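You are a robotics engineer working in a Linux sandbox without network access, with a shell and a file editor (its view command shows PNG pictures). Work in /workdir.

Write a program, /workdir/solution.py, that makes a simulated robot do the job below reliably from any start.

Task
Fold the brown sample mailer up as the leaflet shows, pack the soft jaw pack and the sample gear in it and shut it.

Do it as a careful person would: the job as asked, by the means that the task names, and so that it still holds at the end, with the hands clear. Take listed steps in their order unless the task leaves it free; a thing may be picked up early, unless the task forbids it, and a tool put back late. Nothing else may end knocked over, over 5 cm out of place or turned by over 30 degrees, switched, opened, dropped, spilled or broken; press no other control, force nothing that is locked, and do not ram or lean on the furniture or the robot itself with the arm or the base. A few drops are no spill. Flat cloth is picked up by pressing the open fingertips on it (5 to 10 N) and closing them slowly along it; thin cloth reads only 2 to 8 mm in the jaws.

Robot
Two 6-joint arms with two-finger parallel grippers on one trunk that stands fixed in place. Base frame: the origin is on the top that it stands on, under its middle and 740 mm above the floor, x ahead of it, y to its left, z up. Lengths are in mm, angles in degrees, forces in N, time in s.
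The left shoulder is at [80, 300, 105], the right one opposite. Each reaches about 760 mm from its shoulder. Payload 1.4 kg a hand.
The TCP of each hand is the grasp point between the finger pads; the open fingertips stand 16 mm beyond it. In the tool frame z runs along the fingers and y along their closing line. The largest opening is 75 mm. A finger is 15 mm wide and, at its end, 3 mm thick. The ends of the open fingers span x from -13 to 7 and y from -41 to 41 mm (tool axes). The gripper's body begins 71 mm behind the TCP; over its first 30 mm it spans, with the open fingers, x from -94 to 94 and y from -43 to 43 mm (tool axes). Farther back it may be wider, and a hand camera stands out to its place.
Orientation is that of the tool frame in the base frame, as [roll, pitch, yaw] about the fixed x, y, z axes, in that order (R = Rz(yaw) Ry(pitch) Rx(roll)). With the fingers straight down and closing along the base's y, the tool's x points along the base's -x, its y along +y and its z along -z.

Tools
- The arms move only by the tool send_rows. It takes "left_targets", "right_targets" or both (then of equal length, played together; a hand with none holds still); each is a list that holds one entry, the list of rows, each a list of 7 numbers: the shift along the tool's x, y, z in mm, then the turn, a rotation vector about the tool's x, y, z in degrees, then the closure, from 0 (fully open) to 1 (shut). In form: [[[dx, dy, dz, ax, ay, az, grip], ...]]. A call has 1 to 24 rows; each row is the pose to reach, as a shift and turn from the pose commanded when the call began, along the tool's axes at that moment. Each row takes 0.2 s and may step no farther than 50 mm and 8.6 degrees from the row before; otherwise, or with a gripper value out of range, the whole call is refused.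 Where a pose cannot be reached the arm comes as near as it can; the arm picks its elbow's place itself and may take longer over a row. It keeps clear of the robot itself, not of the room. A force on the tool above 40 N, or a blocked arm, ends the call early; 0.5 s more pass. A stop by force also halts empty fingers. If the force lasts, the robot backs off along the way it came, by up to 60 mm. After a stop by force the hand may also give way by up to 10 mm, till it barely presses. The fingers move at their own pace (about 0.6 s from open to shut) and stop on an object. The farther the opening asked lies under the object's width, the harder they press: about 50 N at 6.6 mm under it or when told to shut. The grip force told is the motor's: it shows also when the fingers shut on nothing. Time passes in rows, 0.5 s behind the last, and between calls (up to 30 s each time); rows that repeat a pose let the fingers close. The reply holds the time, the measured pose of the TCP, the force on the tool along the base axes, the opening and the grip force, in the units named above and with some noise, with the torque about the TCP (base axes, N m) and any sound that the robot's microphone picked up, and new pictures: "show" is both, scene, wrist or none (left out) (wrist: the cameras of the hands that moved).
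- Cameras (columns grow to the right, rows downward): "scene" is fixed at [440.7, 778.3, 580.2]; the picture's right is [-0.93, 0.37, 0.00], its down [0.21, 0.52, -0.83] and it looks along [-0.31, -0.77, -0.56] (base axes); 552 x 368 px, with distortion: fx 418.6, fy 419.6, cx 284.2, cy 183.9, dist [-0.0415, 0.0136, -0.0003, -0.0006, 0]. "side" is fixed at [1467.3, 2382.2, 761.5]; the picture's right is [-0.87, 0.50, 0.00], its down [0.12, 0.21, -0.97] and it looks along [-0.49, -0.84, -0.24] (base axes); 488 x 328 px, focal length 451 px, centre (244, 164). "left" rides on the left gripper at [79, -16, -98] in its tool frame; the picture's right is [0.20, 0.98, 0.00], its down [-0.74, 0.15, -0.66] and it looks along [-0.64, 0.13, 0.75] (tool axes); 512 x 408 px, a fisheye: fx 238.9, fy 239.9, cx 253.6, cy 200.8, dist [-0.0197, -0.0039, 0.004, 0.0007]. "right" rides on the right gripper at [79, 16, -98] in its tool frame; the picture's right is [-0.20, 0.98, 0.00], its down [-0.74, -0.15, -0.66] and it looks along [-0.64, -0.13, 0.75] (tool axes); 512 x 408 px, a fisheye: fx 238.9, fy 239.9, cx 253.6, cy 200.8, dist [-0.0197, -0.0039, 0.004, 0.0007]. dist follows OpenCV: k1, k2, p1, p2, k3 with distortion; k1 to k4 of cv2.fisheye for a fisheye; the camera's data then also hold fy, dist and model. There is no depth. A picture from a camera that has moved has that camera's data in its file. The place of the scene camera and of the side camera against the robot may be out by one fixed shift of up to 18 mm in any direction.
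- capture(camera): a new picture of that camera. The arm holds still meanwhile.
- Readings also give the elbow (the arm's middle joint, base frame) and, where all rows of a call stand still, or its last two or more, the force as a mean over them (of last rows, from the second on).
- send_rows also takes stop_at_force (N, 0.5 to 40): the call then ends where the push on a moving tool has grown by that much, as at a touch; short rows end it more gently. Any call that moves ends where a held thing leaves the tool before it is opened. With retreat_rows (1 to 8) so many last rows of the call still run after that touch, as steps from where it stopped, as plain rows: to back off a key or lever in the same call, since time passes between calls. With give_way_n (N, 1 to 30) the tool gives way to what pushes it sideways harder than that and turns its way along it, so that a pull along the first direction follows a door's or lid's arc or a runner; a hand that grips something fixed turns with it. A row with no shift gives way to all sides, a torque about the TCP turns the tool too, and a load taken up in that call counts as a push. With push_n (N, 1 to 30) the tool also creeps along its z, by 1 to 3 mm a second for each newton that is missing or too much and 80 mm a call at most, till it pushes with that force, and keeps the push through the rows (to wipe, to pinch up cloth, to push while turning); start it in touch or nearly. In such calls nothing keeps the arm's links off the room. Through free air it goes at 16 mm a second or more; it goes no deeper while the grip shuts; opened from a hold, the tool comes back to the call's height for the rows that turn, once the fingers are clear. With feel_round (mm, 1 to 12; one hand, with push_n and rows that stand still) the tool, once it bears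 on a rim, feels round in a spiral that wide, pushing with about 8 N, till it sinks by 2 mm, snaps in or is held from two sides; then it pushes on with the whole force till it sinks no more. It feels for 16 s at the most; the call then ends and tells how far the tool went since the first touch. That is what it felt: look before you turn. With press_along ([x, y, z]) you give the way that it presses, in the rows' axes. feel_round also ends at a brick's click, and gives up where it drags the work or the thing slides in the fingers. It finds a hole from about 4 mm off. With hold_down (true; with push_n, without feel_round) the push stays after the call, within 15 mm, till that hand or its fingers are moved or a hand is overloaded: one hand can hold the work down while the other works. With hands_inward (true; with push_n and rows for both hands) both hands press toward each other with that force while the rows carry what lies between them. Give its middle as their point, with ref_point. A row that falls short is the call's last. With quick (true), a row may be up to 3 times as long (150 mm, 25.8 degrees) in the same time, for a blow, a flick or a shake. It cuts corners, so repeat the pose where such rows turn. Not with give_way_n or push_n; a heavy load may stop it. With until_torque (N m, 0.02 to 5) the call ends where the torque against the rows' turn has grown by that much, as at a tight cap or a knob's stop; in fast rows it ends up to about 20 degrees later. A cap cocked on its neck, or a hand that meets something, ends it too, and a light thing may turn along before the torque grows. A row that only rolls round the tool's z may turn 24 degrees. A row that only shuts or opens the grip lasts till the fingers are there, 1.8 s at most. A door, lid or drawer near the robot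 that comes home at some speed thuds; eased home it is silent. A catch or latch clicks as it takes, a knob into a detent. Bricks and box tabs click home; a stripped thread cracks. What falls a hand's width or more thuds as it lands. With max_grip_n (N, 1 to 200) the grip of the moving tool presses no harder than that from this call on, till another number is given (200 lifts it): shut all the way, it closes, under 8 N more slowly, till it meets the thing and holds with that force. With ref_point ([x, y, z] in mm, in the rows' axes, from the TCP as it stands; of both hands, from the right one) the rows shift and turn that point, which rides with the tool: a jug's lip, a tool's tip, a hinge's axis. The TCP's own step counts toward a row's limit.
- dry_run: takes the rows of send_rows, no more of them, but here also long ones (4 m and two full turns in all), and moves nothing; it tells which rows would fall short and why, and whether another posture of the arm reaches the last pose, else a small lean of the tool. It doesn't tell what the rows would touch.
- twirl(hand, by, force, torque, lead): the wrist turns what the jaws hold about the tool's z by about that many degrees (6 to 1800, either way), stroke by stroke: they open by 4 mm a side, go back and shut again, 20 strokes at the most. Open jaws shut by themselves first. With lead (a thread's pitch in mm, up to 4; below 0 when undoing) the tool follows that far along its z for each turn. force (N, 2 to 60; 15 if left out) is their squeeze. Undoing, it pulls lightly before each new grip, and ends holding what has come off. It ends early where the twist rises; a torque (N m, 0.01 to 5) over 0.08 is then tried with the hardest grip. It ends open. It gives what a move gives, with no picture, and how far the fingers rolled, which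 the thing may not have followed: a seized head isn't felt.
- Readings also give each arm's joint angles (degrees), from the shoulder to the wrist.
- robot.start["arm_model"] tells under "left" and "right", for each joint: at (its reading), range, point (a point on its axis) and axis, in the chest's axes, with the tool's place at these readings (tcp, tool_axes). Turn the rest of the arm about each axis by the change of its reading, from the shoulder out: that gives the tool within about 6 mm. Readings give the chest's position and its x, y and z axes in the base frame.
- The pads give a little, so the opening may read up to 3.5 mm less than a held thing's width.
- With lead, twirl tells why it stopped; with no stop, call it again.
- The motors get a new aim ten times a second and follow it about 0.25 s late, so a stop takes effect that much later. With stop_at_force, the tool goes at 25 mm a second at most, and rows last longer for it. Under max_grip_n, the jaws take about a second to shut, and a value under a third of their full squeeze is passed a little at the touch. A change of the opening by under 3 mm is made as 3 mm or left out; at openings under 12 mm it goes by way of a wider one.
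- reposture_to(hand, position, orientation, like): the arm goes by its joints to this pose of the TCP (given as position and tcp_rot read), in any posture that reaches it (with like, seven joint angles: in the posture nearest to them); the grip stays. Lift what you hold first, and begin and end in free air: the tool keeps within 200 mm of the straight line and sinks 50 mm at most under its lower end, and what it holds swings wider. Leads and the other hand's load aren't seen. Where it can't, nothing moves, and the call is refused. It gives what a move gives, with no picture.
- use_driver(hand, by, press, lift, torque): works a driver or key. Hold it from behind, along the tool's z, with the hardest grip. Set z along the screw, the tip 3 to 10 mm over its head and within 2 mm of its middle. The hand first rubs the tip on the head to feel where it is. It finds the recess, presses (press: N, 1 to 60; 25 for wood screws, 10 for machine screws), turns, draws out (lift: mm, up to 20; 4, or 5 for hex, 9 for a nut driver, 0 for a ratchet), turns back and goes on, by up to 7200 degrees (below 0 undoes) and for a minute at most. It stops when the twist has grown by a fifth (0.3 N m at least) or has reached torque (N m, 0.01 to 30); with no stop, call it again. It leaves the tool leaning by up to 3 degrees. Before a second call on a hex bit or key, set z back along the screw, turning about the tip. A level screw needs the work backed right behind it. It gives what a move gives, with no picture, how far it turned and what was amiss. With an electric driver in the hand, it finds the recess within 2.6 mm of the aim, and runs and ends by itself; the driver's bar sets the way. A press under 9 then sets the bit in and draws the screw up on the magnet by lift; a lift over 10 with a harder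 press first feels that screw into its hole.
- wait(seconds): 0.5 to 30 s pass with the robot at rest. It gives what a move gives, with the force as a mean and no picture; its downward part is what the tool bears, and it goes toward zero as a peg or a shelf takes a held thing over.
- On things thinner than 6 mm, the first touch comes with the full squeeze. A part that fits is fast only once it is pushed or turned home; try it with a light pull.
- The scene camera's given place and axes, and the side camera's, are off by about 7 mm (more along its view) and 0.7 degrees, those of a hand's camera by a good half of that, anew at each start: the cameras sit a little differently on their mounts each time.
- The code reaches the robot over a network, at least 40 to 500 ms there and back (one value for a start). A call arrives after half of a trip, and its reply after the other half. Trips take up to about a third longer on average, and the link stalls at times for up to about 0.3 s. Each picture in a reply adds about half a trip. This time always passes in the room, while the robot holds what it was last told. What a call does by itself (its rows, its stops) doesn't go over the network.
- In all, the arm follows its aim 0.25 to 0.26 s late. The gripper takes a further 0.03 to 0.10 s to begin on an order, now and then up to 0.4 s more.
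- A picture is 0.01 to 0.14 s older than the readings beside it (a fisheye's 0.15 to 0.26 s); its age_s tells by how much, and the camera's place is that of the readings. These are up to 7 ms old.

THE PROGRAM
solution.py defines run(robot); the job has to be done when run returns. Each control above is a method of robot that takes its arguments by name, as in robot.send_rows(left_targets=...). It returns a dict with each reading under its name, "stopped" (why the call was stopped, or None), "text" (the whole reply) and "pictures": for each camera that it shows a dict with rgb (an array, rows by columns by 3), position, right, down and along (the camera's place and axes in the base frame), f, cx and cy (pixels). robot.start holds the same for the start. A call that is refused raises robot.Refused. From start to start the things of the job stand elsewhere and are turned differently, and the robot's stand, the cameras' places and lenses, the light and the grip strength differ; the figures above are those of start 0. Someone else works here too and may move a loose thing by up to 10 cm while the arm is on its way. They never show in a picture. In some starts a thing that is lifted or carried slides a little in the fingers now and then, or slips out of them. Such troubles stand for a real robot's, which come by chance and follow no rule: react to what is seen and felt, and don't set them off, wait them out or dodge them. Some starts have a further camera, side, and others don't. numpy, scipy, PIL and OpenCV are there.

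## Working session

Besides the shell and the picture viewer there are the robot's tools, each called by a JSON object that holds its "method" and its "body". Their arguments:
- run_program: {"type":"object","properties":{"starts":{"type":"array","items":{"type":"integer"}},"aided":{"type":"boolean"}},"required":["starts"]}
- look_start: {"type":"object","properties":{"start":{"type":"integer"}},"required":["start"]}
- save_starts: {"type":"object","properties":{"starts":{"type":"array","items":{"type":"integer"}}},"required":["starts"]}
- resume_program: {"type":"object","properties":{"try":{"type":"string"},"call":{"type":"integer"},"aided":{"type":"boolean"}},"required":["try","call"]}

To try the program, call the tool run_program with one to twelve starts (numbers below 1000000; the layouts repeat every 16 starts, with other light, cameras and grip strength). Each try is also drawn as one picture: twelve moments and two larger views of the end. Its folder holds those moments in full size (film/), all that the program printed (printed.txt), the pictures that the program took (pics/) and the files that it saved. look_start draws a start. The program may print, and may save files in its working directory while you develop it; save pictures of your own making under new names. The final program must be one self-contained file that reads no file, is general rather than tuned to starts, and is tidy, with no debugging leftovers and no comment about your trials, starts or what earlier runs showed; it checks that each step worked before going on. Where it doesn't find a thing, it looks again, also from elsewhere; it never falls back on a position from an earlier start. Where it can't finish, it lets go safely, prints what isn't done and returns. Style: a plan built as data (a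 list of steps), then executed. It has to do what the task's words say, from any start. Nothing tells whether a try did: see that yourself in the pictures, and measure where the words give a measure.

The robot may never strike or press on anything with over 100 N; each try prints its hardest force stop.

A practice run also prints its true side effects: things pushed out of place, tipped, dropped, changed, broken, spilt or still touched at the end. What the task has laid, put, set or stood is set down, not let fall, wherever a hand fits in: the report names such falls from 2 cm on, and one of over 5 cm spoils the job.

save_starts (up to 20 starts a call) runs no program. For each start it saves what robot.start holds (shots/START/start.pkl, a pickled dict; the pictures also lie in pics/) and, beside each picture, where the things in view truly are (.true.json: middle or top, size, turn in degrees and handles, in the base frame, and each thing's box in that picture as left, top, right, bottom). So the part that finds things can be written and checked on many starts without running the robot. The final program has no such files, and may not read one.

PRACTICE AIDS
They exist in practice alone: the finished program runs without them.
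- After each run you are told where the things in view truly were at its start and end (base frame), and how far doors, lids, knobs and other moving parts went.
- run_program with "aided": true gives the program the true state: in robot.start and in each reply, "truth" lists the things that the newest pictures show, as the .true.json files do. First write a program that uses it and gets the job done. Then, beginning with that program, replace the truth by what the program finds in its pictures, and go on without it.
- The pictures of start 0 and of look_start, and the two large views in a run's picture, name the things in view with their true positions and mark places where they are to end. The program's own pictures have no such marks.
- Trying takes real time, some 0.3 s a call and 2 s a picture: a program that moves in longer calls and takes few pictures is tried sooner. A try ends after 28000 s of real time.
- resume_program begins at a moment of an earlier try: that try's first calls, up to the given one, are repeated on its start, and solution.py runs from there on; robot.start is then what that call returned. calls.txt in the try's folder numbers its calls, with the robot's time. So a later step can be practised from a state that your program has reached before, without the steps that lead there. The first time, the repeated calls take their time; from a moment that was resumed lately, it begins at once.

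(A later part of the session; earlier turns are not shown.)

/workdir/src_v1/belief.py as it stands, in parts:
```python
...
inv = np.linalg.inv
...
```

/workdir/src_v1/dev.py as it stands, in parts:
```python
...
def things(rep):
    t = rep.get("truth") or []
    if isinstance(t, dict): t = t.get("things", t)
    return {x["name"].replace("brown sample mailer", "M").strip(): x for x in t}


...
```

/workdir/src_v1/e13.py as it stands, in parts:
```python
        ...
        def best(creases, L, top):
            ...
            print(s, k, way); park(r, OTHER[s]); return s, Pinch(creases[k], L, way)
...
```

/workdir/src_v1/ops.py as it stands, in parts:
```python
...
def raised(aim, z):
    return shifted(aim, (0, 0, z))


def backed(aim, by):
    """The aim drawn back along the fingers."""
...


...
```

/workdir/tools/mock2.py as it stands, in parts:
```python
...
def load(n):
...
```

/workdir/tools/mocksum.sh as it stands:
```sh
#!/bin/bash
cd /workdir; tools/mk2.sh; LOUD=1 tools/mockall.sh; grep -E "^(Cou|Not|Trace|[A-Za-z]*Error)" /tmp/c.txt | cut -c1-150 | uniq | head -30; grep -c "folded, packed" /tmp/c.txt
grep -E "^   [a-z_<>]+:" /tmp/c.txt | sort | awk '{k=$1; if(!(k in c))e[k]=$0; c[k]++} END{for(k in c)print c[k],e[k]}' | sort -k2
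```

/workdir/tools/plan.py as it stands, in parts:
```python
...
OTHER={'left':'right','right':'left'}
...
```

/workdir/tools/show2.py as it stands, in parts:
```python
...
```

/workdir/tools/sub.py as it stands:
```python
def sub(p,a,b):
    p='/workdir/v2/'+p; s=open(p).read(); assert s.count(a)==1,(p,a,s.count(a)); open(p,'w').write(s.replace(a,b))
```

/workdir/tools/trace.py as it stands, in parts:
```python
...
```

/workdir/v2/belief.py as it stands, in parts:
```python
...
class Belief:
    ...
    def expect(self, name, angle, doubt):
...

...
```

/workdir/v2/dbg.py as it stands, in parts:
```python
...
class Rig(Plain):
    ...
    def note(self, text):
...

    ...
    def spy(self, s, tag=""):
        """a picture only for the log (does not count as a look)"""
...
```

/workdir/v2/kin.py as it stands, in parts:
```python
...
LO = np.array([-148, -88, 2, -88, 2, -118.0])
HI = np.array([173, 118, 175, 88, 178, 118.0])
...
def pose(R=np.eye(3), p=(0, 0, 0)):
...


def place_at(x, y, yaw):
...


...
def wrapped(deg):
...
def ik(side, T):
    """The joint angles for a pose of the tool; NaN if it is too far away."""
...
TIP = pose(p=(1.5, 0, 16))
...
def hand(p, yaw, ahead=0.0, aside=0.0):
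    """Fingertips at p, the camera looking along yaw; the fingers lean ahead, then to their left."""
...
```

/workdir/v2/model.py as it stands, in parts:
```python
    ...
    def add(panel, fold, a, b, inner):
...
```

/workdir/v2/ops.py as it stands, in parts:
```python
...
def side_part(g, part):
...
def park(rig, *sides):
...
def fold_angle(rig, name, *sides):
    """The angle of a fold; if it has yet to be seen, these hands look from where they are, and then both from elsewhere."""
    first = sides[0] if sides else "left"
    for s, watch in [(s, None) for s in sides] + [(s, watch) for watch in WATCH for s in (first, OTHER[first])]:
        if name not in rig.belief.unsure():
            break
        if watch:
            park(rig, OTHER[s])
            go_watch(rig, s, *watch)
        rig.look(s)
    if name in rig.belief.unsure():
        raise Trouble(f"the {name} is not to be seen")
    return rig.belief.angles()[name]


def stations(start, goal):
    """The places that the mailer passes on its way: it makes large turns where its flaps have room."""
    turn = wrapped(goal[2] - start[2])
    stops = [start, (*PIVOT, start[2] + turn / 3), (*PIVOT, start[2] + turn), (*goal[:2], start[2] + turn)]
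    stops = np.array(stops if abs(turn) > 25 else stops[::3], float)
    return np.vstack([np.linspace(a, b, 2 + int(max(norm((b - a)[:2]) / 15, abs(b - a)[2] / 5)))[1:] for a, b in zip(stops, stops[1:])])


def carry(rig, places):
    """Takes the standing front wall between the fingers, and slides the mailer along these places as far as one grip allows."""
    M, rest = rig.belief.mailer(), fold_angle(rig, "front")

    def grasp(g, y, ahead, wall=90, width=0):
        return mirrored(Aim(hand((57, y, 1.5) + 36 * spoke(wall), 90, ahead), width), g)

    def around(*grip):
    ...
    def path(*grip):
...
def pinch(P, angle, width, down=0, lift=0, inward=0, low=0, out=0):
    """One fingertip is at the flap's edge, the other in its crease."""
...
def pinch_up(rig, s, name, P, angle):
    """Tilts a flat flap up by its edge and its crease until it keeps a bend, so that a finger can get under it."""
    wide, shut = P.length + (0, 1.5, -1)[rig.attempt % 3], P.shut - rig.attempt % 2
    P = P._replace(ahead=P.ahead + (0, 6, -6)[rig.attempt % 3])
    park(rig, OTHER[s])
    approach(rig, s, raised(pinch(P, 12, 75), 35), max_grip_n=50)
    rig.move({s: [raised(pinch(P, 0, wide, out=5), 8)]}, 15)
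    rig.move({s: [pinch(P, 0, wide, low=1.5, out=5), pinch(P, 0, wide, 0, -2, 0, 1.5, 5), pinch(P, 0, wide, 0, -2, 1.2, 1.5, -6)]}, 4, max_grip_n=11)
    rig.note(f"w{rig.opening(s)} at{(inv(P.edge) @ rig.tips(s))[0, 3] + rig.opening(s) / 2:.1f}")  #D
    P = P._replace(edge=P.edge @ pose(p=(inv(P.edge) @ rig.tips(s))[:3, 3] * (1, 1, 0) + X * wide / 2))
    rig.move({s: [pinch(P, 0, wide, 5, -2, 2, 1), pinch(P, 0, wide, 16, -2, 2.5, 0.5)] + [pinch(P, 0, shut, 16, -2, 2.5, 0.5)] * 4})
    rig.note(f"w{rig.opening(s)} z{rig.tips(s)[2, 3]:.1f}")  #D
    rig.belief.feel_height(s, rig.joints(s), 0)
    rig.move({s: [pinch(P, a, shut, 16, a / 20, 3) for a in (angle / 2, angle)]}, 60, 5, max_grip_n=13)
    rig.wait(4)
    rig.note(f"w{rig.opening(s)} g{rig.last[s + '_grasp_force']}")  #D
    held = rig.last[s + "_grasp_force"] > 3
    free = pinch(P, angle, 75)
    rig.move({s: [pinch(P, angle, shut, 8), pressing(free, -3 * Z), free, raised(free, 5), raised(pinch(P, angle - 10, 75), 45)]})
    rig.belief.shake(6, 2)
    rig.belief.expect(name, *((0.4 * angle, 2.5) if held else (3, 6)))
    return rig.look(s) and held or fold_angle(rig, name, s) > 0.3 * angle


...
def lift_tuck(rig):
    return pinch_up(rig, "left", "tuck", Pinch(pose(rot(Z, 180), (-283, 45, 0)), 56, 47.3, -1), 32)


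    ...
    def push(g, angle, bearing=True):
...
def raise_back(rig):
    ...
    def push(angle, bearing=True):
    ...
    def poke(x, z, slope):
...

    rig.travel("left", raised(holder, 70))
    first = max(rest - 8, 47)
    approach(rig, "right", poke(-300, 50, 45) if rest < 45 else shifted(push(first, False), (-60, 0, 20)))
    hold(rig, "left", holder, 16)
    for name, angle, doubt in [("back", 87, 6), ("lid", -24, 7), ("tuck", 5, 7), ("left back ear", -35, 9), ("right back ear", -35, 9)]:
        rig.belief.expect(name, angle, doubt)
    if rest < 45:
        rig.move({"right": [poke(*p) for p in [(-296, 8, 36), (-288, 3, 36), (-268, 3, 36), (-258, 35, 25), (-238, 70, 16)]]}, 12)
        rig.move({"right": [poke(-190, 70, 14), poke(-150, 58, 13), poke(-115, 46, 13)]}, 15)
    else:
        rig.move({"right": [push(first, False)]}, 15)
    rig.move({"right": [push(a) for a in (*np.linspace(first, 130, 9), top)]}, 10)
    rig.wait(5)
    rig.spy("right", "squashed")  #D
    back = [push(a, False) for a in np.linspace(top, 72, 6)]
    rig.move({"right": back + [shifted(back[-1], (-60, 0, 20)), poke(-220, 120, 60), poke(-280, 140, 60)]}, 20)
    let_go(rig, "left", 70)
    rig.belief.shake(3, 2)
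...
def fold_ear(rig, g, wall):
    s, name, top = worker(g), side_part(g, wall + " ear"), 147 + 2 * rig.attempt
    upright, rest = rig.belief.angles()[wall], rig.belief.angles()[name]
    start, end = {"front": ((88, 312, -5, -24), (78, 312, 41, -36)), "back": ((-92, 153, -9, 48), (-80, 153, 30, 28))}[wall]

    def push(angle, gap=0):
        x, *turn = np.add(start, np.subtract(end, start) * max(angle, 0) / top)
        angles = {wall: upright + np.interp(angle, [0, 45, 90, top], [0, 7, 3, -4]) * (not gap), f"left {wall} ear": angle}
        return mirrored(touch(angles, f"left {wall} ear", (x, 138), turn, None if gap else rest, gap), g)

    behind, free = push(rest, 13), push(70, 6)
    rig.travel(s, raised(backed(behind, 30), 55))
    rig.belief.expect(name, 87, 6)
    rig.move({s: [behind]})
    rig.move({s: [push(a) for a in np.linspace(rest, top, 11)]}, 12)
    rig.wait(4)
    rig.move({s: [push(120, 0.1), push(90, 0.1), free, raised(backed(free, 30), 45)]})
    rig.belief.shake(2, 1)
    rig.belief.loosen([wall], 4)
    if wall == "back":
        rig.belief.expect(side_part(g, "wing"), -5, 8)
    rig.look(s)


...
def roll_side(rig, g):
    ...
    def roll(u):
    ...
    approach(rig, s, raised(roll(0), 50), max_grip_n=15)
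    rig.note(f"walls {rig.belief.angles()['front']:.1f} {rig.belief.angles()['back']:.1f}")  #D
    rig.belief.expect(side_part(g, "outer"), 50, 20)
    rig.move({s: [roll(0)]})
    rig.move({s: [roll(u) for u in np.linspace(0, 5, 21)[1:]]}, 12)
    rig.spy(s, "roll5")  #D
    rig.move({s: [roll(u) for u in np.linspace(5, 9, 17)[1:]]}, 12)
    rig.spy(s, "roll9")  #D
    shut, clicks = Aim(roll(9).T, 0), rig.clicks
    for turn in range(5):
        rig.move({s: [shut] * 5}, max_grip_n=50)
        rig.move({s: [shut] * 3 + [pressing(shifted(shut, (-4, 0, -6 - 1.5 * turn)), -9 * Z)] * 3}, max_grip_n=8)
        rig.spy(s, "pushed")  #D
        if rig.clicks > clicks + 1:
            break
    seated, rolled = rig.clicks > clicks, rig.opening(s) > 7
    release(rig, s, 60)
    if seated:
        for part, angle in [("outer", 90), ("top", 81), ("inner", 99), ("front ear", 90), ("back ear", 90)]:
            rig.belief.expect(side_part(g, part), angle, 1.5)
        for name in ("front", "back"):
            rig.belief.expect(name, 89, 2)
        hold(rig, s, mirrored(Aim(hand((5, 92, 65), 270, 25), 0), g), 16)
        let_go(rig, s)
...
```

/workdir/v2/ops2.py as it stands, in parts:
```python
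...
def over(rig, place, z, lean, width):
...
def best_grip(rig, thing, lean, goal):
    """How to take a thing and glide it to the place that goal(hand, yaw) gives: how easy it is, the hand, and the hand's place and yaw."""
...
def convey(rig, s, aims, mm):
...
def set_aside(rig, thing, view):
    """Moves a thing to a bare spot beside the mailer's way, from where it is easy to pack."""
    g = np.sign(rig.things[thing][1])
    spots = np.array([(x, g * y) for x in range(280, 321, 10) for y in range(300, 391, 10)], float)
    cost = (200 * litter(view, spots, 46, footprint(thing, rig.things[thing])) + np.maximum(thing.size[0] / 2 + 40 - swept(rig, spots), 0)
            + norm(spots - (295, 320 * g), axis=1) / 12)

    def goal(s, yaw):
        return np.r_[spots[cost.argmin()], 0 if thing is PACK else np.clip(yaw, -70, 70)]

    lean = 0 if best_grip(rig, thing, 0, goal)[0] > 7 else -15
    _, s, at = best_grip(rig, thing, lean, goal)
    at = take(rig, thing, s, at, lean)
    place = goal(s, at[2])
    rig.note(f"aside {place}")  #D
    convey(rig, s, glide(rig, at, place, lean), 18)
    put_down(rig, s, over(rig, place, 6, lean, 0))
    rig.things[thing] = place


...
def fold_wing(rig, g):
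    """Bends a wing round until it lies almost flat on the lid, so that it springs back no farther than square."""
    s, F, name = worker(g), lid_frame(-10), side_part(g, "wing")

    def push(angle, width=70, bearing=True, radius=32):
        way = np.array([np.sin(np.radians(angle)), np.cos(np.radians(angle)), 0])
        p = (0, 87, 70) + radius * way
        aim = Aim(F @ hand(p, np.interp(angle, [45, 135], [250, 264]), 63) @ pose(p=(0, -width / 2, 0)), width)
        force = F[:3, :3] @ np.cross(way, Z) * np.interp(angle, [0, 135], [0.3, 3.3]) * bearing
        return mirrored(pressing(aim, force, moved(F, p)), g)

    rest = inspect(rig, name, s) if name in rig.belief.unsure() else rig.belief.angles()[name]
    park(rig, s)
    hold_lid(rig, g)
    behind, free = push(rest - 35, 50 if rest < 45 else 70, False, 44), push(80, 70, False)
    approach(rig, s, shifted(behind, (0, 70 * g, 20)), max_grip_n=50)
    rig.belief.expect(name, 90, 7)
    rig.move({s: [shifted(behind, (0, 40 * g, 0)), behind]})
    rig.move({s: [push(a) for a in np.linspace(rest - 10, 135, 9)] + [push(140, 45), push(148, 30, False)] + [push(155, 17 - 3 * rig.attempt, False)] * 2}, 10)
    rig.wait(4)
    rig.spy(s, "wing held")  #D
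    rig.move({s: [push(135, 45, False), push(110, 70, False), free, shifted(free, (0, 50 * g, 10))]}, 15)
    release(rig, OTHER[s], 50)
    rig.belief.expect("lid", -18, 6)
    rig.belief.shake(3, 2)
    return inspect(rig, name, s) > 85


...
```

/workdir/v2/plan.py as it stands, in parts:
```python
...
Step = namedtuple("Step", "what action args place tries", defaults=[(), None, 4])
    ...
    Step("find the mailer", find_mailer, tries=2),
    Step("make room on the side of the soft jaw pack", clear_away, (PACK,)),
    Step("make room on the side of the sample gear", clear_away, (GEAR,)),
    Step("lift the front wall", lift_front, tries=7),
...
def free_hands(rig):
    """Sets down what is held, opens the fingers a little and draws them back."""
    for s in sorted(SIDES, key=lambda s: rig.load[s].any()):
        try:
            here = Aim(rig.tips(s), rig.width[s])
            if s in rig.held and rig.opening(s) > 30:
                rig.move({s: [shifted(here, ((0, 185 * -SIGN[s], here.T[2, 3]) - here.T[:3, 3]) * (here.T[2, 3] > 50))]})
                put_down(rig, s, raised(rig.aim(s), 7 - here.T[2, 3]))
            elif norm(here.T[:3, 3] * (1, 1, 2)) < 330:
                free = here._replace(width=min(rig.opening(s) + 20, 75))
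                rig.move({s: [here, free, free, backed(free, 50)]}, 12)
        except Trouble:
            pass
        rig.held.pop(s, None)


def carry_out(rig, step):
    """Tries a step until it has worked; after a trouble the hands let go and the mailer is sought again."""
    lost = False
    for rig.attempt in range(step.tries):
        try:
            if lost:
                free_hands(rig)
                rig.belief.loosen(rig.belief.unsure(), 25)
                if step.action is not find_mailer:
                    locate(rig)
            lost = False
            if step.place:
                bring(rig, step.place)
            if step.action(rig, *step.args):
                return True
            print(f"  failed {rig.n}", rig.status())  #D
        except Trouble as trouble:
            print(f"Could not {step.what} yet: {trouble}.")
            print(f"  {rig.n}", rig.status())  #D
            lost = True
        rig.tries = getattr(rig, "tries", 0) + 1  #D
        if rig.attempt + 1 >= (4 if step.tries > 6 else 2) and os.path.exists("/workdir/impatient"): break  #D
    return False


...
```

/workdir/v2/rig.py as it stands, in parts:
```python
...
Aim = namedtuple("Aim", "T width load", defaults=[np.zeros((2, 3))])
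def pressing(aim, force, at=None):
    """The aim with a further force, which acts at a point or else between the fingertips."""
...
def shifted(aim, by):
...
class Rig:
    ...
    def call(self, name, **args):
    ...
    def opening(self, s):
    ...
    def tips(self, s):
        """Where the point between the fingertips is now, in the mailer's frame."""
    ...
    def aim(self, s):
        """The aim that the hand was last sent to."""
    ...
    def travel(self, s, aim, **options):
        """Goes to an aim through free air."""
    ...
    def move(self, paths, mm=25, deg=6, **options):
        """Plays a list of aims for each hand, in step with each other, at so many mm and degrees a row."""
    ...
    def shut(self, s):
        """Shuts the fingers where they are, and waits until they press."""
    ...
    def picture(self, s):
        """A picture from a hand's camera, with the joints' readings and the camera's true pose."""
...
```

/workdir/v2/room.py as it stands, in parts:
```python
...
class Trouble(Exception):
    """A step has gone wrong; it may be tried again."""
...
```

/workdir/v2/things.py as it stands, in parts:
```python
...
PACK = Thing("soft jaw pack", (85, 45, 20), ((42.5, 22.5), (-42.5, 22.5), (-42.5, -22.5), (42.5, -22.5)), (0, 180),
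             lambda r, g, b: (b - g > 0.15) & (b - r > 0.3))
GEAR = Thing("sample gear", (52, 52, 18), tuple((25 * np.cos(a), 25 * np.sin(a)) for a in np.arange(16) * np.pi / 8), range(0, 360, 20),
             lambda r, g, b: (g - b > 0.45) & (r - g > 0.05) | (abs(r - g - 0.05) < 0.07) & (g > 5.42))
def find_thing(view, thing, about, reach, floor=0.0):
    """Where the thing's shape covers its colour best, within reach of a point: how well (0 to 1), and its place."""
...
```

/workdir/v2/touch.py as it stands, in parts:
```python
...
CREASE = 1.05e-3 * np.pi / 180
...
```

View /workdir/pics/m.png

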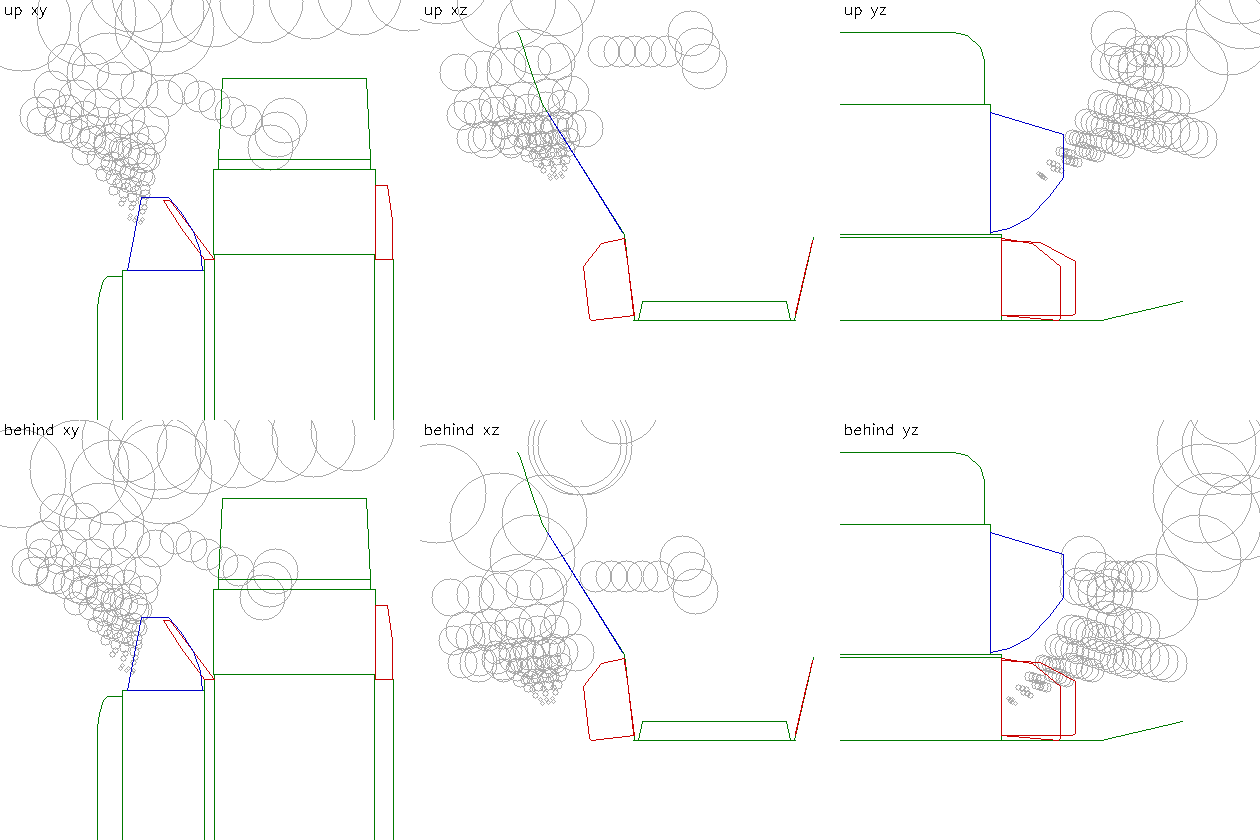

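```bash
cd /workdir && python3 tools/trace.py 70_6 250 266; python3 tools/trace.py 70_6 303 345; python3 - <<'E'
import pickle
L=pickle.load(open('/workdir/runs/070_start6/log.pkl','rb'))
for l in L:
    if l['n'] in (263,264): print(l['d']['text'][:900])
E
```

```text
250 send l(57,-33,30) e(-1,-5,-5) w2 g36 F(1,-1,11) r(-2,96,13) e(0,-0,-1) w2 g58 F(-1,-0,1)  
251 send r(-2,98,13) e(-0,1,-1) w2 g58 F(0,-1,11)  
252 send l(61,-66,90) e(0,0,1) w30 g0 F(1,1,-1)  
253 capt r(-2,97,13) e(0,0,-1) w2 g58 F(-0,-0,12) M(292,3,181) true(276,-1,-180)
254 send l(18,-243,54) e(3,-1,-1) w0 g15 F(0,-0,0)  
255 capt l(18,-243,54) e(3,-1,-1) w0 g15 F(0,-0,0) fit 0.74/422 M(292,3,181) true(276,-1,-180)
256 send l(16,-244,2) e(1,-2,-3) w0 g15 F(-1,-1,-0)  
257 send l(27,-105,70) e(0,-2,-1) w61 g0 F(-1,-1,1)  
258 capt l(27,-105,70) e(0,-2,-1) w61 g0 F(-1,-1,1) M(292,3,181) true(274,-2,-179)
259 send l(17,-86,29) e(-1,9,3) w25 g2 F(1,-1,1)  
260 capt l(17,-86,29) e(-1,9,3) w25 g2 F(1,-1,1) M(292,3,181) true(274,-2,-179)
261 send l(17,-89,31) e(-1,6,5) w16 g38 F(1,-3,2)  
262 send l(17,-90,28) e(3,5,8) w17 g12 F(5,-1,17)  
263 capt l(17,-90,28) e(3,5,8) w17 g12 F(5,-1,17) M(292,3,181) true(275,-2,-179)
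264 send l(17,-92,29) e(-1,3,3) w9 g39 F(0,-1,0) r(-3,95,14) e(-1,-1,0) w2 g58 F(0,-1,0)   stopped in row 3 (right hand): the force on the tool passed its limit at 40 N (the readings are from after the stop); the commanded pose is now the me
265 repo  
266 repo  
303 send l(16,-241,3) e(1,1,-2) w0 g20 F(0,-1,1) r(-0,96,13) e(2,0,-1) w2 g58 F(-2,-0,9)  
304 send l(27,-103,72) e(0,1,0) w61 g0 F(-2,-0,1)  
305 capt l(27,-103,72) e(0,1,0) w61 g0 F(-2,-0,1) M(291,2,182) true(275,-2,-179)
306 send l(19,-90,25) e(1,5,-1) w19 g0 F(0,-0,-1)  
307 capt l(19,-90,25) e(1,5,-1) w19 g0 F(0,-0,-1) M(291,2,182) true(275,-2,-179)
308 send l(19,-93,25) e(1,2,-1) w9 g48 F(-1,3,1)  
309 send l(19,-94,21) e(5,1,1) w9 g10 F(3,1,12)  
310 capt l(19,-94,21) e(5,1,1) w9 g10 F(3,1,12) M(291,2,182) true(275,-2,-179)
311 send l(20,-93,23) e(2,2,-3) w9 g58 F(-1,1,-2)  
312 send l(19,-94,19) e(5,1,1) w9 g10 F(2,-1,12)  
313 capt l(19,-94,19) e(5,1,1) w9 g10 F(2,-1,12) M(291,2,182) true(275,-2,-179)
314 send l(20,-93,22) e(2,2,-4) w9 g58 F(-1,1,-4)   heard: click, click
315 send l(19,-95,17) e(5,0,0) w9 g10 F(3,0,12)  
316 capt l(19,-95,17) e(5,0,0) w9 g10 F(3,0,12) M(291,2,182) true(275,-2,-179)
317 send l(50,-95,72) e(-1,0,2) w60 g0 F(-0,0,-1)  
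318 send l(4,-90,91) e(-1,2,1) w0 g1 F(-0,-1,-0)  
319 send l(6,-93,64) e(1,-1,-1) w0 g2 F(1,-1,18)  
320 send l(6,-91,116) e(1,1,1) w0 g1 F(1,-1,-3)  
321 send r(25,96,75) e(-1,-1,2) w30 g0 F(-0,0,-1)  
322 send l(-17,-298,120) e(2,-1,-0) w75 g0 F(-0,1,-0)  
323 capt l(-17,-298,120) e(2,-1,-0) w75 g0 F(-0,1,-0) fit 0.90/177 M(291,2,182) true(275,-2,-179)
324 send r(1,302,122) e(-0,0,2) w75 g0 F(0,-0,-1)  
325 send l(61,-88,85) e(2,2,1) w30 g0 F(-1,-1,0)  
326 capt l(61,-88,85) e(2,2,1) w30 g0 F(-1,-1,0) fit 0.85/310 M(291,2,182) true(275,-2,-179)
327 send l(58,-55,33) e(-0,0,-2) w30 g0 F(0,-0,1)  
328 send l(59,-55,32) e(1,0,-4) w2 g36 F(0,1,0)  
329 send l(58,-58,30) e(-0,-3,-5) w2 g36 F(-1,1,12)  
330 send r(14,243,56) e(-1,1,1) w0 g0 F(-1,1,0)  
331 capt r(14,243,56) e(-1,1,1) w0 g0 F(-1,1,0) fit 0.91/436 M(290,2,182) true(274,-1,-179)
332 send r(16,242,4) e(1,0,-1) w0 g0 F(-0,-0,1)  
333 send r(29,103,71) e(2,-0,0) w61 g0 F(-1,2,1)  
334 capt r(29,103,71) e(2,-0,0) w61 g0 F(-1,2,1) M(291,1,182) true(274,-1,-179)
335 send r(18,88,30) e(-0,-7,4) w21 g4 F(1,3,2)  
336 capt r(18,88,30) e(-0,-7,4) w21 g4 F(1,3,2) M(291,1,182) true(274,-1,-179)
337 send r(17,89,30) e(-1,-6,4) w18 g43 F(1,2,3)  
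338 send r(17,91,28) e(3,-4,8) w19 g12 F(5,2,18)  
339 capt r(17,91,28) e(3,-4,8) w19 g12 F(5,2,18) M(291,1,182) true(275,-1,-179)
340 send r(17,93,30) e(-1,-2,4) w9 g46 F(-0,-2,-0)  
341 send r(16,95,21) e(2,-0,2) w9 g10 F(2,1,12)   heard: click, click
342 capt r(16,95,21) e(2,-0,2) w9 g10 F(2,1,12) M(291,1,182) true(275,-1,-179)
343 send r(50,92,74) e(-1,-3,2) w60 g0 F(0,0,-1)  
344 send r(-26,108,91) e(-31,16,1) w0 g8 F(0,1,-0)  
345 send r(5,90,90) e(0,-2,-0) w0 g8 F(-1,1,1)  
taken
time: 614.2
left_position: [255.3, 98.1, 40.5]
left_tcp_rot: [178.3, 32.7, 177.8]
left_contact_force: [-0.3, 1.0, 0.1]
left_torque: [0.05, 0.0, -0.05]
left_gripper_width: 8.6
left_grasp_force: 38.8
left_joint angles: [55.2, -6.5, 0.0, 132.1, 34.7, 116.7, 48.8]
left_elbow: [54.1, 308.0, 367.1]
right_position: [280.6, -114.3, 24.8]
right_tcp_rot: [-174.7, 20.1, -175.7]
right_contact_force: [-0.1, 1.1, 0.1]
right_torque: [-0.09, 0.03, 0.0]
right_gripper_width: 2.2
right_grasp_force: 57.8
right_joint angles: [44.4, 4.1, 0.0, 123.2, 40.6, 106.9, 39.3]
right_elbow: [88.0, -273.0, 368.1]
left joints allow a turn about the tool's z of: [180.0, -70.0]
chest position: [-0.3, -0.0, 105.1]
chest axes: [[1.0, 0.0, 0.0], [0.0, 1.0, 0.0], [0.0, 0.0, 1.0]]
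stops so far: 1, the hardest at 40 N
stopped in row 3 (right hand): the force on the tool passed its limit at 40 N (the readings are from after the s
```

```bash
cd /workdir && cat > /tmp/chain.py <<'E'
exec(open('/workdir/tools/draw.py').read())
from scipy.optimize import minimize
Ls=np.array([61.5,109.5,55]); K=CREASE*np.array([190,174,165]); W=np.array([.085,.135,.045])
def pts(a):
    c=np.radians(np.cumsum(a)); return np.vstack([(-57,1.5),(-57,1.5)+np.cumsum(np.c_[-np.cos(c),np.sin(c)]*Ls[:,None],0)])
def energy(a,rest):
    b=abs(a-rest); e=np.where(b<12,b*b/2,72+12*(b-12)+.21*(b-12)**2)
    P=pts(a); return (K*e).sum()*np.pi/180+(W*(P[1:,1]+P[:-1,1])/2).sum()/1000
def above(a,p):
    P=pts(a); best=None
    for A,B in zip(P,P[1:]):
        d=(B-A)/norm(B-A); t=np.clip((p-A)@d,0,norm(B-A)); v=p-A-t*d; n=np.array([d[1],-d[0]])
        if best is None or norm(v)<best[0]: best=(norm(v),-np.sign(v@n)*norm(v))
    return best[1]
def profile(x,z,s):
    u=np.array([-np.cos(np.radians(s)),np.sin(np.radians(s))]); n=np.array([u[1],-u[0]])
    return [np.array((x,z))+h*u+t*n for h,t in ((0,4),(16,7.5),(36,13.5),(56,22.5),(87,44.5))]
M=place_at(260,100,90)
def run(path,tuck=13):
    a=np.array([0,0,tuck],float); rest=a.copy(); passed=False
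    for p0,p1 in zip(path,path[1:]):
      for t in np.linspace(0,1,5)[1:]:
        x,z,s=np.add(p0,np.subtract(p1,p0)*t); pr=profile(x,z,s)
        use=[p for p in pr[:5 if passed else 4] if norm(p-(-57,0))<222]
        r=minimize(lambda a:1e3*energy(a,rest),a,constraints=[dict(type='ineq',fun=lambda a,p=p:above(a,p)) for p in use]+[dict(type='ineq',fun=lambda a:a[0])],method='SLSQP'); a=r.x
        end=pts(a)[-1]; u=np.array([-np.cos(np.radians(s)),np.sin(np.radians(s))]); n=np.array([u[1],-u[0]])
        d=end-pr[-1]; passed|=d@u>0
        q=ik('right',M@hand((x,-55,z),-90,0,90-s)@inv(TIP))
        print(f"{x:.0f},{z:.0f},{s:.0f}",a,f"end behind corner {d@u:.0f} above {d@n:.0f}",'r',round(norm(np.array((x,z))-(-57,1.5))),np.minimum(q-LO,HI-q).round())
print('old'); run([(-258,35,25),(-238,70,16),(-190,70,14),(-150,58,13),(-115,46,13)])
print('new'); run([(-258,35,25),(-235,75,14),(-195,115,10),(-150,92,10),(-115,48,13)])
E
python3 /tmp/chain.py
```

```text
old
-253,44,23 [ 6.4  7.1 16.3] end behind corner -62 above -36 r 201 [144.  96.  54.  42.  21. 108.]
-248,52,20 [ 8.   8.4 16.5] end behind corner -61 above -35 r 198 [144.  96.  54.  42.  19. 108.]
-243,61,18 [10.3  9.7 15.5] end behind corner -59 above -32 r 195 [145.  96.  54.  42.  16. 108.]
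-238,70,16 [12.3 11.1 15.7] end behind corner -59 above -29 r 194 [145.  97.  54.  42.  14. 109.]
-226,70,16 [14.7 11.4 14.5] end behind corner -49 above -23 r 182 [148.  99.  51.  50.  14. 117.]
-214,70,15 [17.2 11.7 13. ] end behind corner -40 above -16 r 171 [150. 100.  48.  60.  13. 111.]
-202,70,14 [19.5 11.5 12.7] end behind corner -30 above -11 r 160 [152. 101.  45.  70.  13. 102.]
-190,70,14 [21.9 11.5 12.7] end behind corner -22 above -5 r 150 [154. 102.  43.  80.  13.  94.]
-180,67,14 [23.3 11.2 12.7] end behind corner -13 above 0 r 139 [156. 102.  41.  87.  14.  87.]
-170,64,14 [25.  10.7 12.7] end behind corner -5 above 6 r 129 [158. 101.  39.  79.  15.  81.]
-160,61,13 [26.9 10.1 12.7] end behind corner 3 above 12 r 119 [160. 100.  38.  72.  16.  76.]
-150,58,13 [29.2  9.2 12.7] end behind corner 11 above 19 r 109 [159.  99.  37.  65.  17.  71.]
-141,55,13 [31.3  8.2 12.8] end behind corner 18 above 25 r 100 [158.  98.  36.  61.  18.  68.]
-132,52,13 [33.8  6.9 12.8] end behind corner 24 above 32 r 91 [156.  96.  36.  56.  19.  65.]
-124,49,13 [36.6  5.1 12.8] end behind corner 31 above 38 r 82 [155.  95.  36.  53.  20.  62.]
-115,46,13 [39.8  2.7 12.8] end behind corner 37 above 44 r 73 [153.  94.  36.  50.  21.  60.]
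new
-252,45,22 [ 6.6  7.3 16.3] end behind corner -62 above -36 r 200 [144.  96.  54.  42.  21. 108.]
-246,55,20 [ 8.9  8.6 15.4] end behind corner -60 above -34 r 197 [145.  96.  54.  42.  18. 108.]
-241,65,17 [11.1 10.3 15.6] end behind corner -59 above -30 r 194 [145.  96.  54.  41.  15. 108.]
-235,75,14 [13.7 11.6 15.7] end behind corner -60 above -27 r 193 [146.  97.  54.  42.  12. 109.]
-225,85,13 [17.  13.3 15.4] end behind corner -57 above -21 r 188 [147.  99.  52.  48.  11. 116.]
-215,95,12 [20.  15.6 15.1] end behind corner -57 above -16 r 184 [149. 102.  50.  55.  10. 112.]
-205,105,11 [23.  17.9 15. ] end behind corner -58 above -12 r 181 [151. 101.  47.  64.   9. 102.]
-195,115,10 [25.8 20.5 14.9] end behind corner -61 above -8 r 179 [153.  98.  45.  74.   9.  92.]
-184,109,10 [29.  19.5 12.8] end behind corner -52 above 3 r 166 [155.  98.  42.  86.  10.  83.]
-172,104,10 [31.1 19.  12.8] end behind corner -44 above 12 r 154 [157.  99.  39.  79.  11.  75.]
-161,98,10 [33.5 18.3 12.8] end behind corner -36 above 21 r 142 [159. 101.  37.  70.  13.  69.]
-150,92,10 [36.4 17.2 12.8] end behind corner -29 above 31 r 130 [160. 103.  36.  62.  15.  65.]
-141,81,11 [38.4 13.7 12.8] end behind corner -16 above 38 r 116 [158. 101.  36.  59.  16.  63.]
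-132,70,12 [39.8 10.6 12.8] end behind corner -1 above 44 r 102 [157.  99.  36.  56.  18.  62.]
-124,59,12 [40.6  7.6 12.8] end behind corner 15 above 48 r 88 [155.  97.  36.  53.  20.  61.]
-115,48,13 [40.8  3.3 12.8] end behind corner 34 above 47 r 74 [153.  94.  36.  50.  21.  60.]
```

```bash
cd /workdir && python3 - <<'E'
exec(open('tools/sub.py').read())
sub('ops.py','''(-258, 35, 25), (-238, 70, 16)]]}, 12)
        rig.move({"right": [poke(-190, 70, 14), poke(-150, 58, 13), poke(-115, 46, 13)]}, 15)
''','''(-258, 35, 25), (-235, 75, 16)]]}, 12)
        rig.spy("right", "under")  #D
        rig.move({"right": [poke(-197, 112, 13), poke(-150, 90, 12), poke(-113, 46, 13)]}, 15)
        rig.spy("right", "in")  #D
''')
sub('ops.py','''    wide, shut = P.length + (0, 1.5, -1)[rig.attempt % 3], P.shut - rig.attempt % 2
    P = P._replace(ahead=P.ahead + (0, 6, -6)[rig.attempt % 3])
''','''    wide, shut = P.length + (1, 3, 0)[rig.attempt % 3], P.shut - rig.attempt % 2
''')
sub('ops.py','''    rig.move({s: [pinch(P, 0, wide, low=1.5, out=5), pinch(P, 0, wide, 0, -2, 0, 1.5, 5), pinch(P, 0, wide, 0, -2, 1.2, 1.5, -6)]}, 4, max_grip_n=11)
    rig.note(f"w{rig.opening(s)} at{(inv(P.edge) @ rig.tips(s))[0, 3] + rig.opening(s) / 2:.1f}")  #D
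    P = P._replace(edge=P.edge @ pose(p=(inv(P.edge) @ rig.tips(s))[:3, 3] * (1, 1, 0) + X * wide / 2))
''','''    rig.move({s: [pinch(P, 0, wide, low=1.5, out=5), pinch(P, 0, wide, 0, -2, 0, 1.5, 5)]}, 4, max_grip_n=11)
    for out in (-7, -11, -15):
        rig.move({s: [pinch(P, 0, wide, 0, -2, 1.2, 1.5, out)]}, 4)
        pushed = (inv(P.edge) @ rig.tips(s))[:3, 3] * (1, 1, 0) + X * wide / 2
        rig.note(f"at{pushed[0]:.1f}")  #D
        if pushed[0] < -3:
            break
    P = P._replace(edge=P.edge @ pose(p=pushed))
''')
sub('ops.py','56, 47.3, -1)','56, 48, -1)')
sub('ops.py','''side_part(g, wall + " ear"), 147 + 2 * rig.attempt''','''side_part(g, wall + " ear"), {"front": 143, "back": 151}[wall] + 2 * rig.attempt''')
sub('ops.py','''    behind, free = push(rest, 13), push(70, 6)
    rig.travel(s, raised(backed(behind, 30), 55))
    rig.belief.expect(name, 87, 6)
    rig.move({s: [behind]})
    rig.move({s: [push(a) for a in np.linspace(rest, top, 11)]}, 12)
''','''    first, free = max(rest, -15), push(70, 6)
    behind = shifted(push(first, 13), (first - rest) * np.array([-0.85, -0.25 * g, 0]))
    rig.travel(s, shifted(behind, (0, 45 * g, 12)) if wall == "back" and rest < 30 else raised(backed(behind, 30), 55))
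    rig.belief.expect(name, 87, 6)
    rig.move({s: [behind]})
    rig.move({s: [push(a) for a in np.linspace(first, top, 11)]}, 12)
''')
sub('ops.py','[0, 7, 3, -4]','[0, 7, 3, -6]')
sub('ops.py','''    if wall == "back":
        rig.belief.expect(side_part(g, "wing"), -5, 8)
''','')
sub('ops.py','''    shut, clicks = Aim(roll(9).T, 0), rig.clicks
    for turn in range(5):
        rig.move({s: [shut] * 5}, max_grip_n=50)
        rig.move({s: [shut] * 3 + [pressing(shifted(shut, (-4, 0, -6 - 1.5 * turn)), -9 * Z)] * 3}, max_grip_n=8)
        rig.spy(s, "pushed")  #D
        if rig.clicks > clicks + 1:
            break
''','''    shut, holder, clicks = Aim(roll(9).T, 0), rig.aim(OTHER[s]), rig.clicks
    for turn in range(6):
        try:
            rig.move({s: [shut] * 5}, max_grip_n=50)
            rig.move({s: [shut] * 3 + [pressing(shifted(shut, (-4, 0, -6 - 1.5 * turn)), -9 * Z)] * 3}, max_grip_n=8)
        except Trouble:
            # The jolt of the wall as it snaps in can stop a call.
            rig.move({OTHER[s]: [holder]})
        rig.spy(s, "pushed")  #D
        if rig.clicks > clicks + 1:
            break
''')
sub('ops2.py','''    park(rig, OTHER[s])
    for _ in range(4):
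        rig.travel(s, over(rig, at, 70, lean, 75), max_grip_n=25)
        merit, place = find_thing(rig.picture(s), thing, at, 130)
        if merit < 0.7:
            break
        before, rig.things[thing] = at, place
        at = np.r_[place[:2], at[2] + (wrapped(2 * (place[2] - at[2])) / 2 if thing is PACK else 0)]
        if norm(at - before) < 20:
            rig.move({s: [over(rig, at, 35, lean, 75)]}, 15)
            merit, place = find_thing(rig.picture(s), thing, at, 130)
            if merit < 0.6 or norm(place[:2] - at[:2]) > 10:
                continue
            rig.note(f"{thing.name[-4:]} {merit:.2f} {place[:2] - at[:2]}")  #D
            at[:2] = (at[:2] + place[:2]) / 2
            rig.move({s: [over(rig, at, 6, lean, 75)]}, 12)
            rig.shut(s)
            rig.held[s] = thing
            convey(rig, s, [over(rig, at, 13, lean, 0)], 7)
            del rig.things[thing]
            return at
    raise Trouble(f"the {thing.name} is not where it was")
''','''    def seen(within):
        merit, place = find_thing(rig.picture(s), thing, at, 130)
        if merit > 0.6:
            rig.things[thing] = place
            turn = wrapped(2 * (place[2] - at[2])) / 2 if thing is PACK else 0
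            rig.note(f"{thing.name[-4:]} {merit:.2f} {place[:2] - at[:2]}")  #D
            if norm(place[:2] - at[:2]) < within and abs(turn) < 15:
                return np.r_[place[:2], at[2] + turn]
        raise Trouble(f"the {thing.name} is not where it was")

    park(rig, OTHER[s])
    rig.travel(s, over(rig, at, 70, lean, 75), max_grip_n=25)
    at = seen(22)
    rig.move({s: [over(rig, at, 35, lean, 75)]}, 15)
    at = (at + seen(12)) / 2
    rig.move({s: [over(rig, at, 6, lean, 75)]}, 12)
    rig.shut(s)
    rig.held[s] = thing
    convey(rig, s, [over(rig, at, 13, lean, 0)], 7)
    del rig.things[thing]
    return at
''')
sub('ops2.py','''    lean = 0 if best_grip(rig, thing, 0, goal)[0] > 7 else -15
    _, s, at = best_grip(rig, thing, lean, goal)
''','''    (_, s, at), lean = max(((best_grip(rig, thing, lean, goal), lean) for lean in (0, -15, 15, -28, 28)), key=lambda way: min(way[0][0], 8))
''')
sub('ops2.py','push(rest - 35, 50 if','push(max(rest - 35, -45), 50 if')
sub('plan.py','''            elif norm(here.T[:3, 3] * (1, 1, 2)) < 330:''','''            elif norm(here.T[:3, 3] * (1, 1, 2)) < 330 or here.T[2, 3] < 60:''')
sub('plan.py','''(PACK,)),
    Step("make room on the side of the sample gear", clear_away, (GEAR,)),''','''(PACK,), tries=6),
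    Step("make room on the side of the sample gear", clear_away, (GEAR,), tries=6),''')
sub('plan.py','(4 if step.tries > 6 else 2)','(4 if step.tries > 4 else 2)')
E
tools/mocksum.sh; echo "070_start5 6" > resume.txt; echo 7 > stop.txt
```

```text
16
32    approach>travel:822 {'lq4': 6}
16    bring>carry:1188 {'lq6': 7}
16    bring>carry:1192 {'lq6': 6}
23    carry_out>roll_side:1442 {'lbody': (-1, 10)}
16    carry_out>roll_side:1443 {'lbody': (1, 10)}
19    go_watch>travel:822 {'lq4': 4}
16    lift_tuck>pinch_up:1227 {'lq4': 6}
16    lift_tuck>pinch_up:1229 {'lq4': 7}
1    put_down>put_down:1554 {'rq4': 1}
```

{"method": "resume_program", "body": {"try": "070_start5", "call": 101, "aided": true}}

```text
start 5: the program ran to its end; ended at 241 s after 19 calls; force stops 0; side effects: none; picture: runs/071_start5/film.png
truly, at the start (base frame, mm): brown sample mailer middle [210.0, 63.0, 2.0], turned 111.0 degrees; soft jaw pack middle [283.0, 323.0, 10.0], turned -151.0 degrees; brown sample mailer inside top [207.0, 61.0, 3.0], turned 111.0 degrees; sample gear middle [297.0, -222.0, 9.0], turned 117.0 degrees; brown sample mailer right front ear middle [247.0, 206.0, 2.0], turned to -0.0 degrees (shut 90.0, open 0.0); thumb nut middle [265.0, -438.0, 7.0], turned 90.0 degrees; brown sample mailer left inner wall middle [281.0, -120.0, 2.0], turned to 0.0 degrees (shut 90.0, open 0.0); brown sample mailer front wall middle [291.0, 94.0, 2.0], turned to 0.0 degrees (shut 90.0, open 0.0); thumb nut middle [200.0, -438.0, 7.0], turned 90.0 degrees; brown sample mailer left wall top middle [269.0, -89.0, 2.0], turned to 0.0 degrees (shut 90.0, open 0.0); brown sample mailer right wall top middle [152.0, 215.0, 2.0], turned to 0.0 degrees (shut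 90.0, open 0.0); brown sample mailer right outer wall middle [164.0, 183.0, 2.0], turned to -0.0 degrees (shut 90.0, open 0.0); brown sample mailer right inner wall middle [140.0, 246.0, 2.0], turned to 0.0 degrees (shut 90.0, open 0.0); brown sample mailer left outer wall middle [257.0, -57.0, 2.0], turned to -0.0 degrees (shut 90.0, open 0.0); brown sample mailer left front ear middle [333.0, -18.0, 2.0], turned to -0.0 degrees (shut 90.0, open 0.0); saddle clamp middle [205.0, -518.0, 8.0], turned 97.0 degrees
truly, at the end (base frame, mm): brown sample mailer middle [255.0, 99.0, 2.0], turned 179.0 degrees; soft jaw pack middle [283.0, 347.0, 10.0], turned 179.0 degrees; brown sample mailer inside top [255.0, 95.0, 3.0], turned 179.0 degrees; sample gear middle [312.0, -391.0, 9.0], turned 120.0 degrees; brown sample mailer front wall middle [256.0, 166.0, 30.0], turned to 70.3 degrees (shut 90.0, open 0.0); thumb nut middle [265.0, -438.0, 7.0], turned 90.0 degrees; brown sample mailer left front ear middle [376.0, 164.0, 29.0], turned to -0.0 degrees (shut 90.0, open 0.0); thumb nut middle [200.0, -438.0, 7.0], turned 90.0 degrees; brown sample mailer right front ear middle [136.0, 167.0, 29.0], turned to -0.0 degrees (shut 90.0, open 0.0); ribbed hand grip middle [115.0, -429.0, 24.0], turned 90.0 degrees; knob holder middle [115.0, -428.0, 4.0], turned 90.0 degrees; saddle clamp middle [205.0, -518.0, 8.0], turned 97.0 degrees; brown sample mailer left outer wall middle [384.0, 97.0, 2.0], turned to 0.1 degrees (shut 90.0, open 0.0); brown sample mailer left wall top middle [418.0, 97.0, 2.0], turned to -0.0 degrees (shut 90.0, open 0.0); brown sample mailer back wall middle [255.0, 42.0, 32.0], turned to 89.6 degrees (shut 90.0, open 0.0); brown sample mailer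 lid middle [254.0, 18.0, 112.0], turned to -26.1 degrees (shut 90.0, open 0.0)
truly, parts that move: brown sample mailer right front ear turns from 90 (shut) to 0 (open) degrees: -0 at the start, -0 to -0 on the way, -0 at the end; brown sample mailer left inner wall turns from 90 (shut) to 0 (open) degrees: 0 at the start, 0 to 0 on the way, -0 at the end; brown sample mailer front wall turns from 90 (shut) to 0 (open) degrees: 0 at the start, 0 to 133.7 on the way, 70.3 at the end; brown sample mailer left wall top turns from 90 (shut) to 0 (open) degrees: 0 at the start, 0 to 0 on the way, -0 at the end; brown sample mailer right wall top turns from 90 (shut) to 0 (open) degrees: 0 at the start, 0 to 0 on the way, -0 at the end; brown sample mailer right outer wall turns from 90 (shut) to 0 (open) degrees: -0 at the start, -0 to 0.6 on the way, 0 at the end; brown sample mailer right inner wall turns from 90 (shut) to 0 (open) degrees: 0 at the start, 0 to 0 on the way, -0 at the end; brown sample mailer left outer wall turns from 90 (shut) to 0 (open) degrees: -0 at the start, -0.2 to 0.1 on the way, 0.1 at the end
6@120 front=70[77] back=90 lid=-26 tuck=13[4] lbe=-72[-39] rbe=-65[-35?] rw=-5[0] 
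   109 under r(-238,-57,71) e(-3,-2,-4) w0.0 front=71 back=12 lid=10 tuck=18 
   111 in r(-120,-55,50) e(-7,-0,4) w0.0 back=27 lid=42 tuck=14 
   114 squashed r(-1,-55,22) e(13,-0,-1) w0.0 back=159 lid=-52 lbe=-72 rbe=-65 rw=-5
real 291s cpu 5s
```

```bash
cd /workdir && ls runs/071_start5/film runs/071_start5/pics | tr '\n' ' '; tail -22 runs/071_start5/calls.txt; python3 tools/trace.py 71_5 102 120;  python3 tools/show2.py 3 1 71_5 109 111 114
```

```text
runs/071_start5/film: 00_0s.png 01_18s.png 02_33s.png 03_53s.png 04_71s.png 05_91s.png 06_104s.png 07_123s.png 08_148s.png 09_182s.png 10_207s.png 11_241s.png  runs/071_start5/pics: 127_left.json 127_left.png 132_right.json 132_right.png 137_right.json 137_right.png 139_right.json 139_right.png 143_right.json 143_right.png 150_left.json 150_left.png 99 186.2 s wait
100 188.4 s send_rows
101 188.6 s capture
102 194.6 s send_rows
103 197.7 s send_rows
104 202.5 s send_rows
105 202.7 s capture
106 204.7 s send_rows
107 206.9 s send_rows
108 210.4 s send_rows
109 210.5 s capture
110 213.6 s send_rows
111 213.8 s capture
112 218.3 s send_rows
113 223.9 s wait
114 224.1 s capture
115 229.6 s send_rows
116 230.9 s send_rows
117 233.1 s send_rows
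118 236.2 s send_rows
119 241.2 s send_rows
120 241.3 s capture
102 send l(-36,-48,53) e(-54,7,-20) w18 g0 F(-0,-0,-0) r(-401,-38,118) e(-2,3,-2) w75 g0 F(0,-1,-1)  
103 send l(19,-53,73) e(1,2,-0) w0 g0 F(0,-1,0)  
104 send r(-299,-57,50) e(1,-2,-0) w0 g7 F(-1,-1,1)  
105 capt r(-299,-57,50) e(1,-2,-0) w0 g7 F(-1,-1,1) fit 0.77/293 M(260,100,90) true(255,98,89)
106 send l(18,-55,26) e(0,0,-2) w0 g0 F(-0,-0,-0) r(-299,-58,50) e(1,-2,-0) w0 g7 F(1,0,1)  
107 send l(20,-55,1) e(2,0,-2) w0 g0 F(-0,1,17)  
108 send r(-238,-57,71) e(-3,-2,-4) w0 g7 F(-3,-2,-0)  
109 capt r(-238,-57,71) e(-3,-2,-4) w0 g7 F(-3,-2,-0) M(260,99,90) true(255,98,89)
110 send r(-120,-55,50) e(-7,-0,4) w0 g7 F(-8,0,2)  
111 capt r(-120,-55,50) e(-7,-0,4) w0 g7 F(-8,0,2) M(260,99,90) true(255,99,89)
112 send r(-5,-55,27) e(8,0,3) w0 g7 F(-10,0,23)  
113 wait r(-1,-55,22) e(13,-0,-1) w0 g7 F(-7,1,21)  
114 capt r(-1,-55,22) e(13,-0,-1) w0 g7 F(-7,1,21) M(260,99,90) true(255,99,89)
115 send r(-236,-56,126) e(44,-1,-14) w0 g7 F(0,-0,-1)  
116 send r(-280,-55,142) e(-0,0,2) w0 g7 F(0,0,-1)  
117 send l(17,-55,76) e(-1,0,3) w0 g0 F(0,0,-1)  
118 send r(-401,-42,120) e(-1,-0,-0) w75 g0 F(0,-0,1)  
119 send l(201,-39,121) e(0,0,1) w75 g0 F(-0,1,0)  
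120 capt l(201,-39,121) e(0,0,1) w75 g0 F(-0,1,0) fit 0.75/364 M(260,99,90) true(255,99,89)
```

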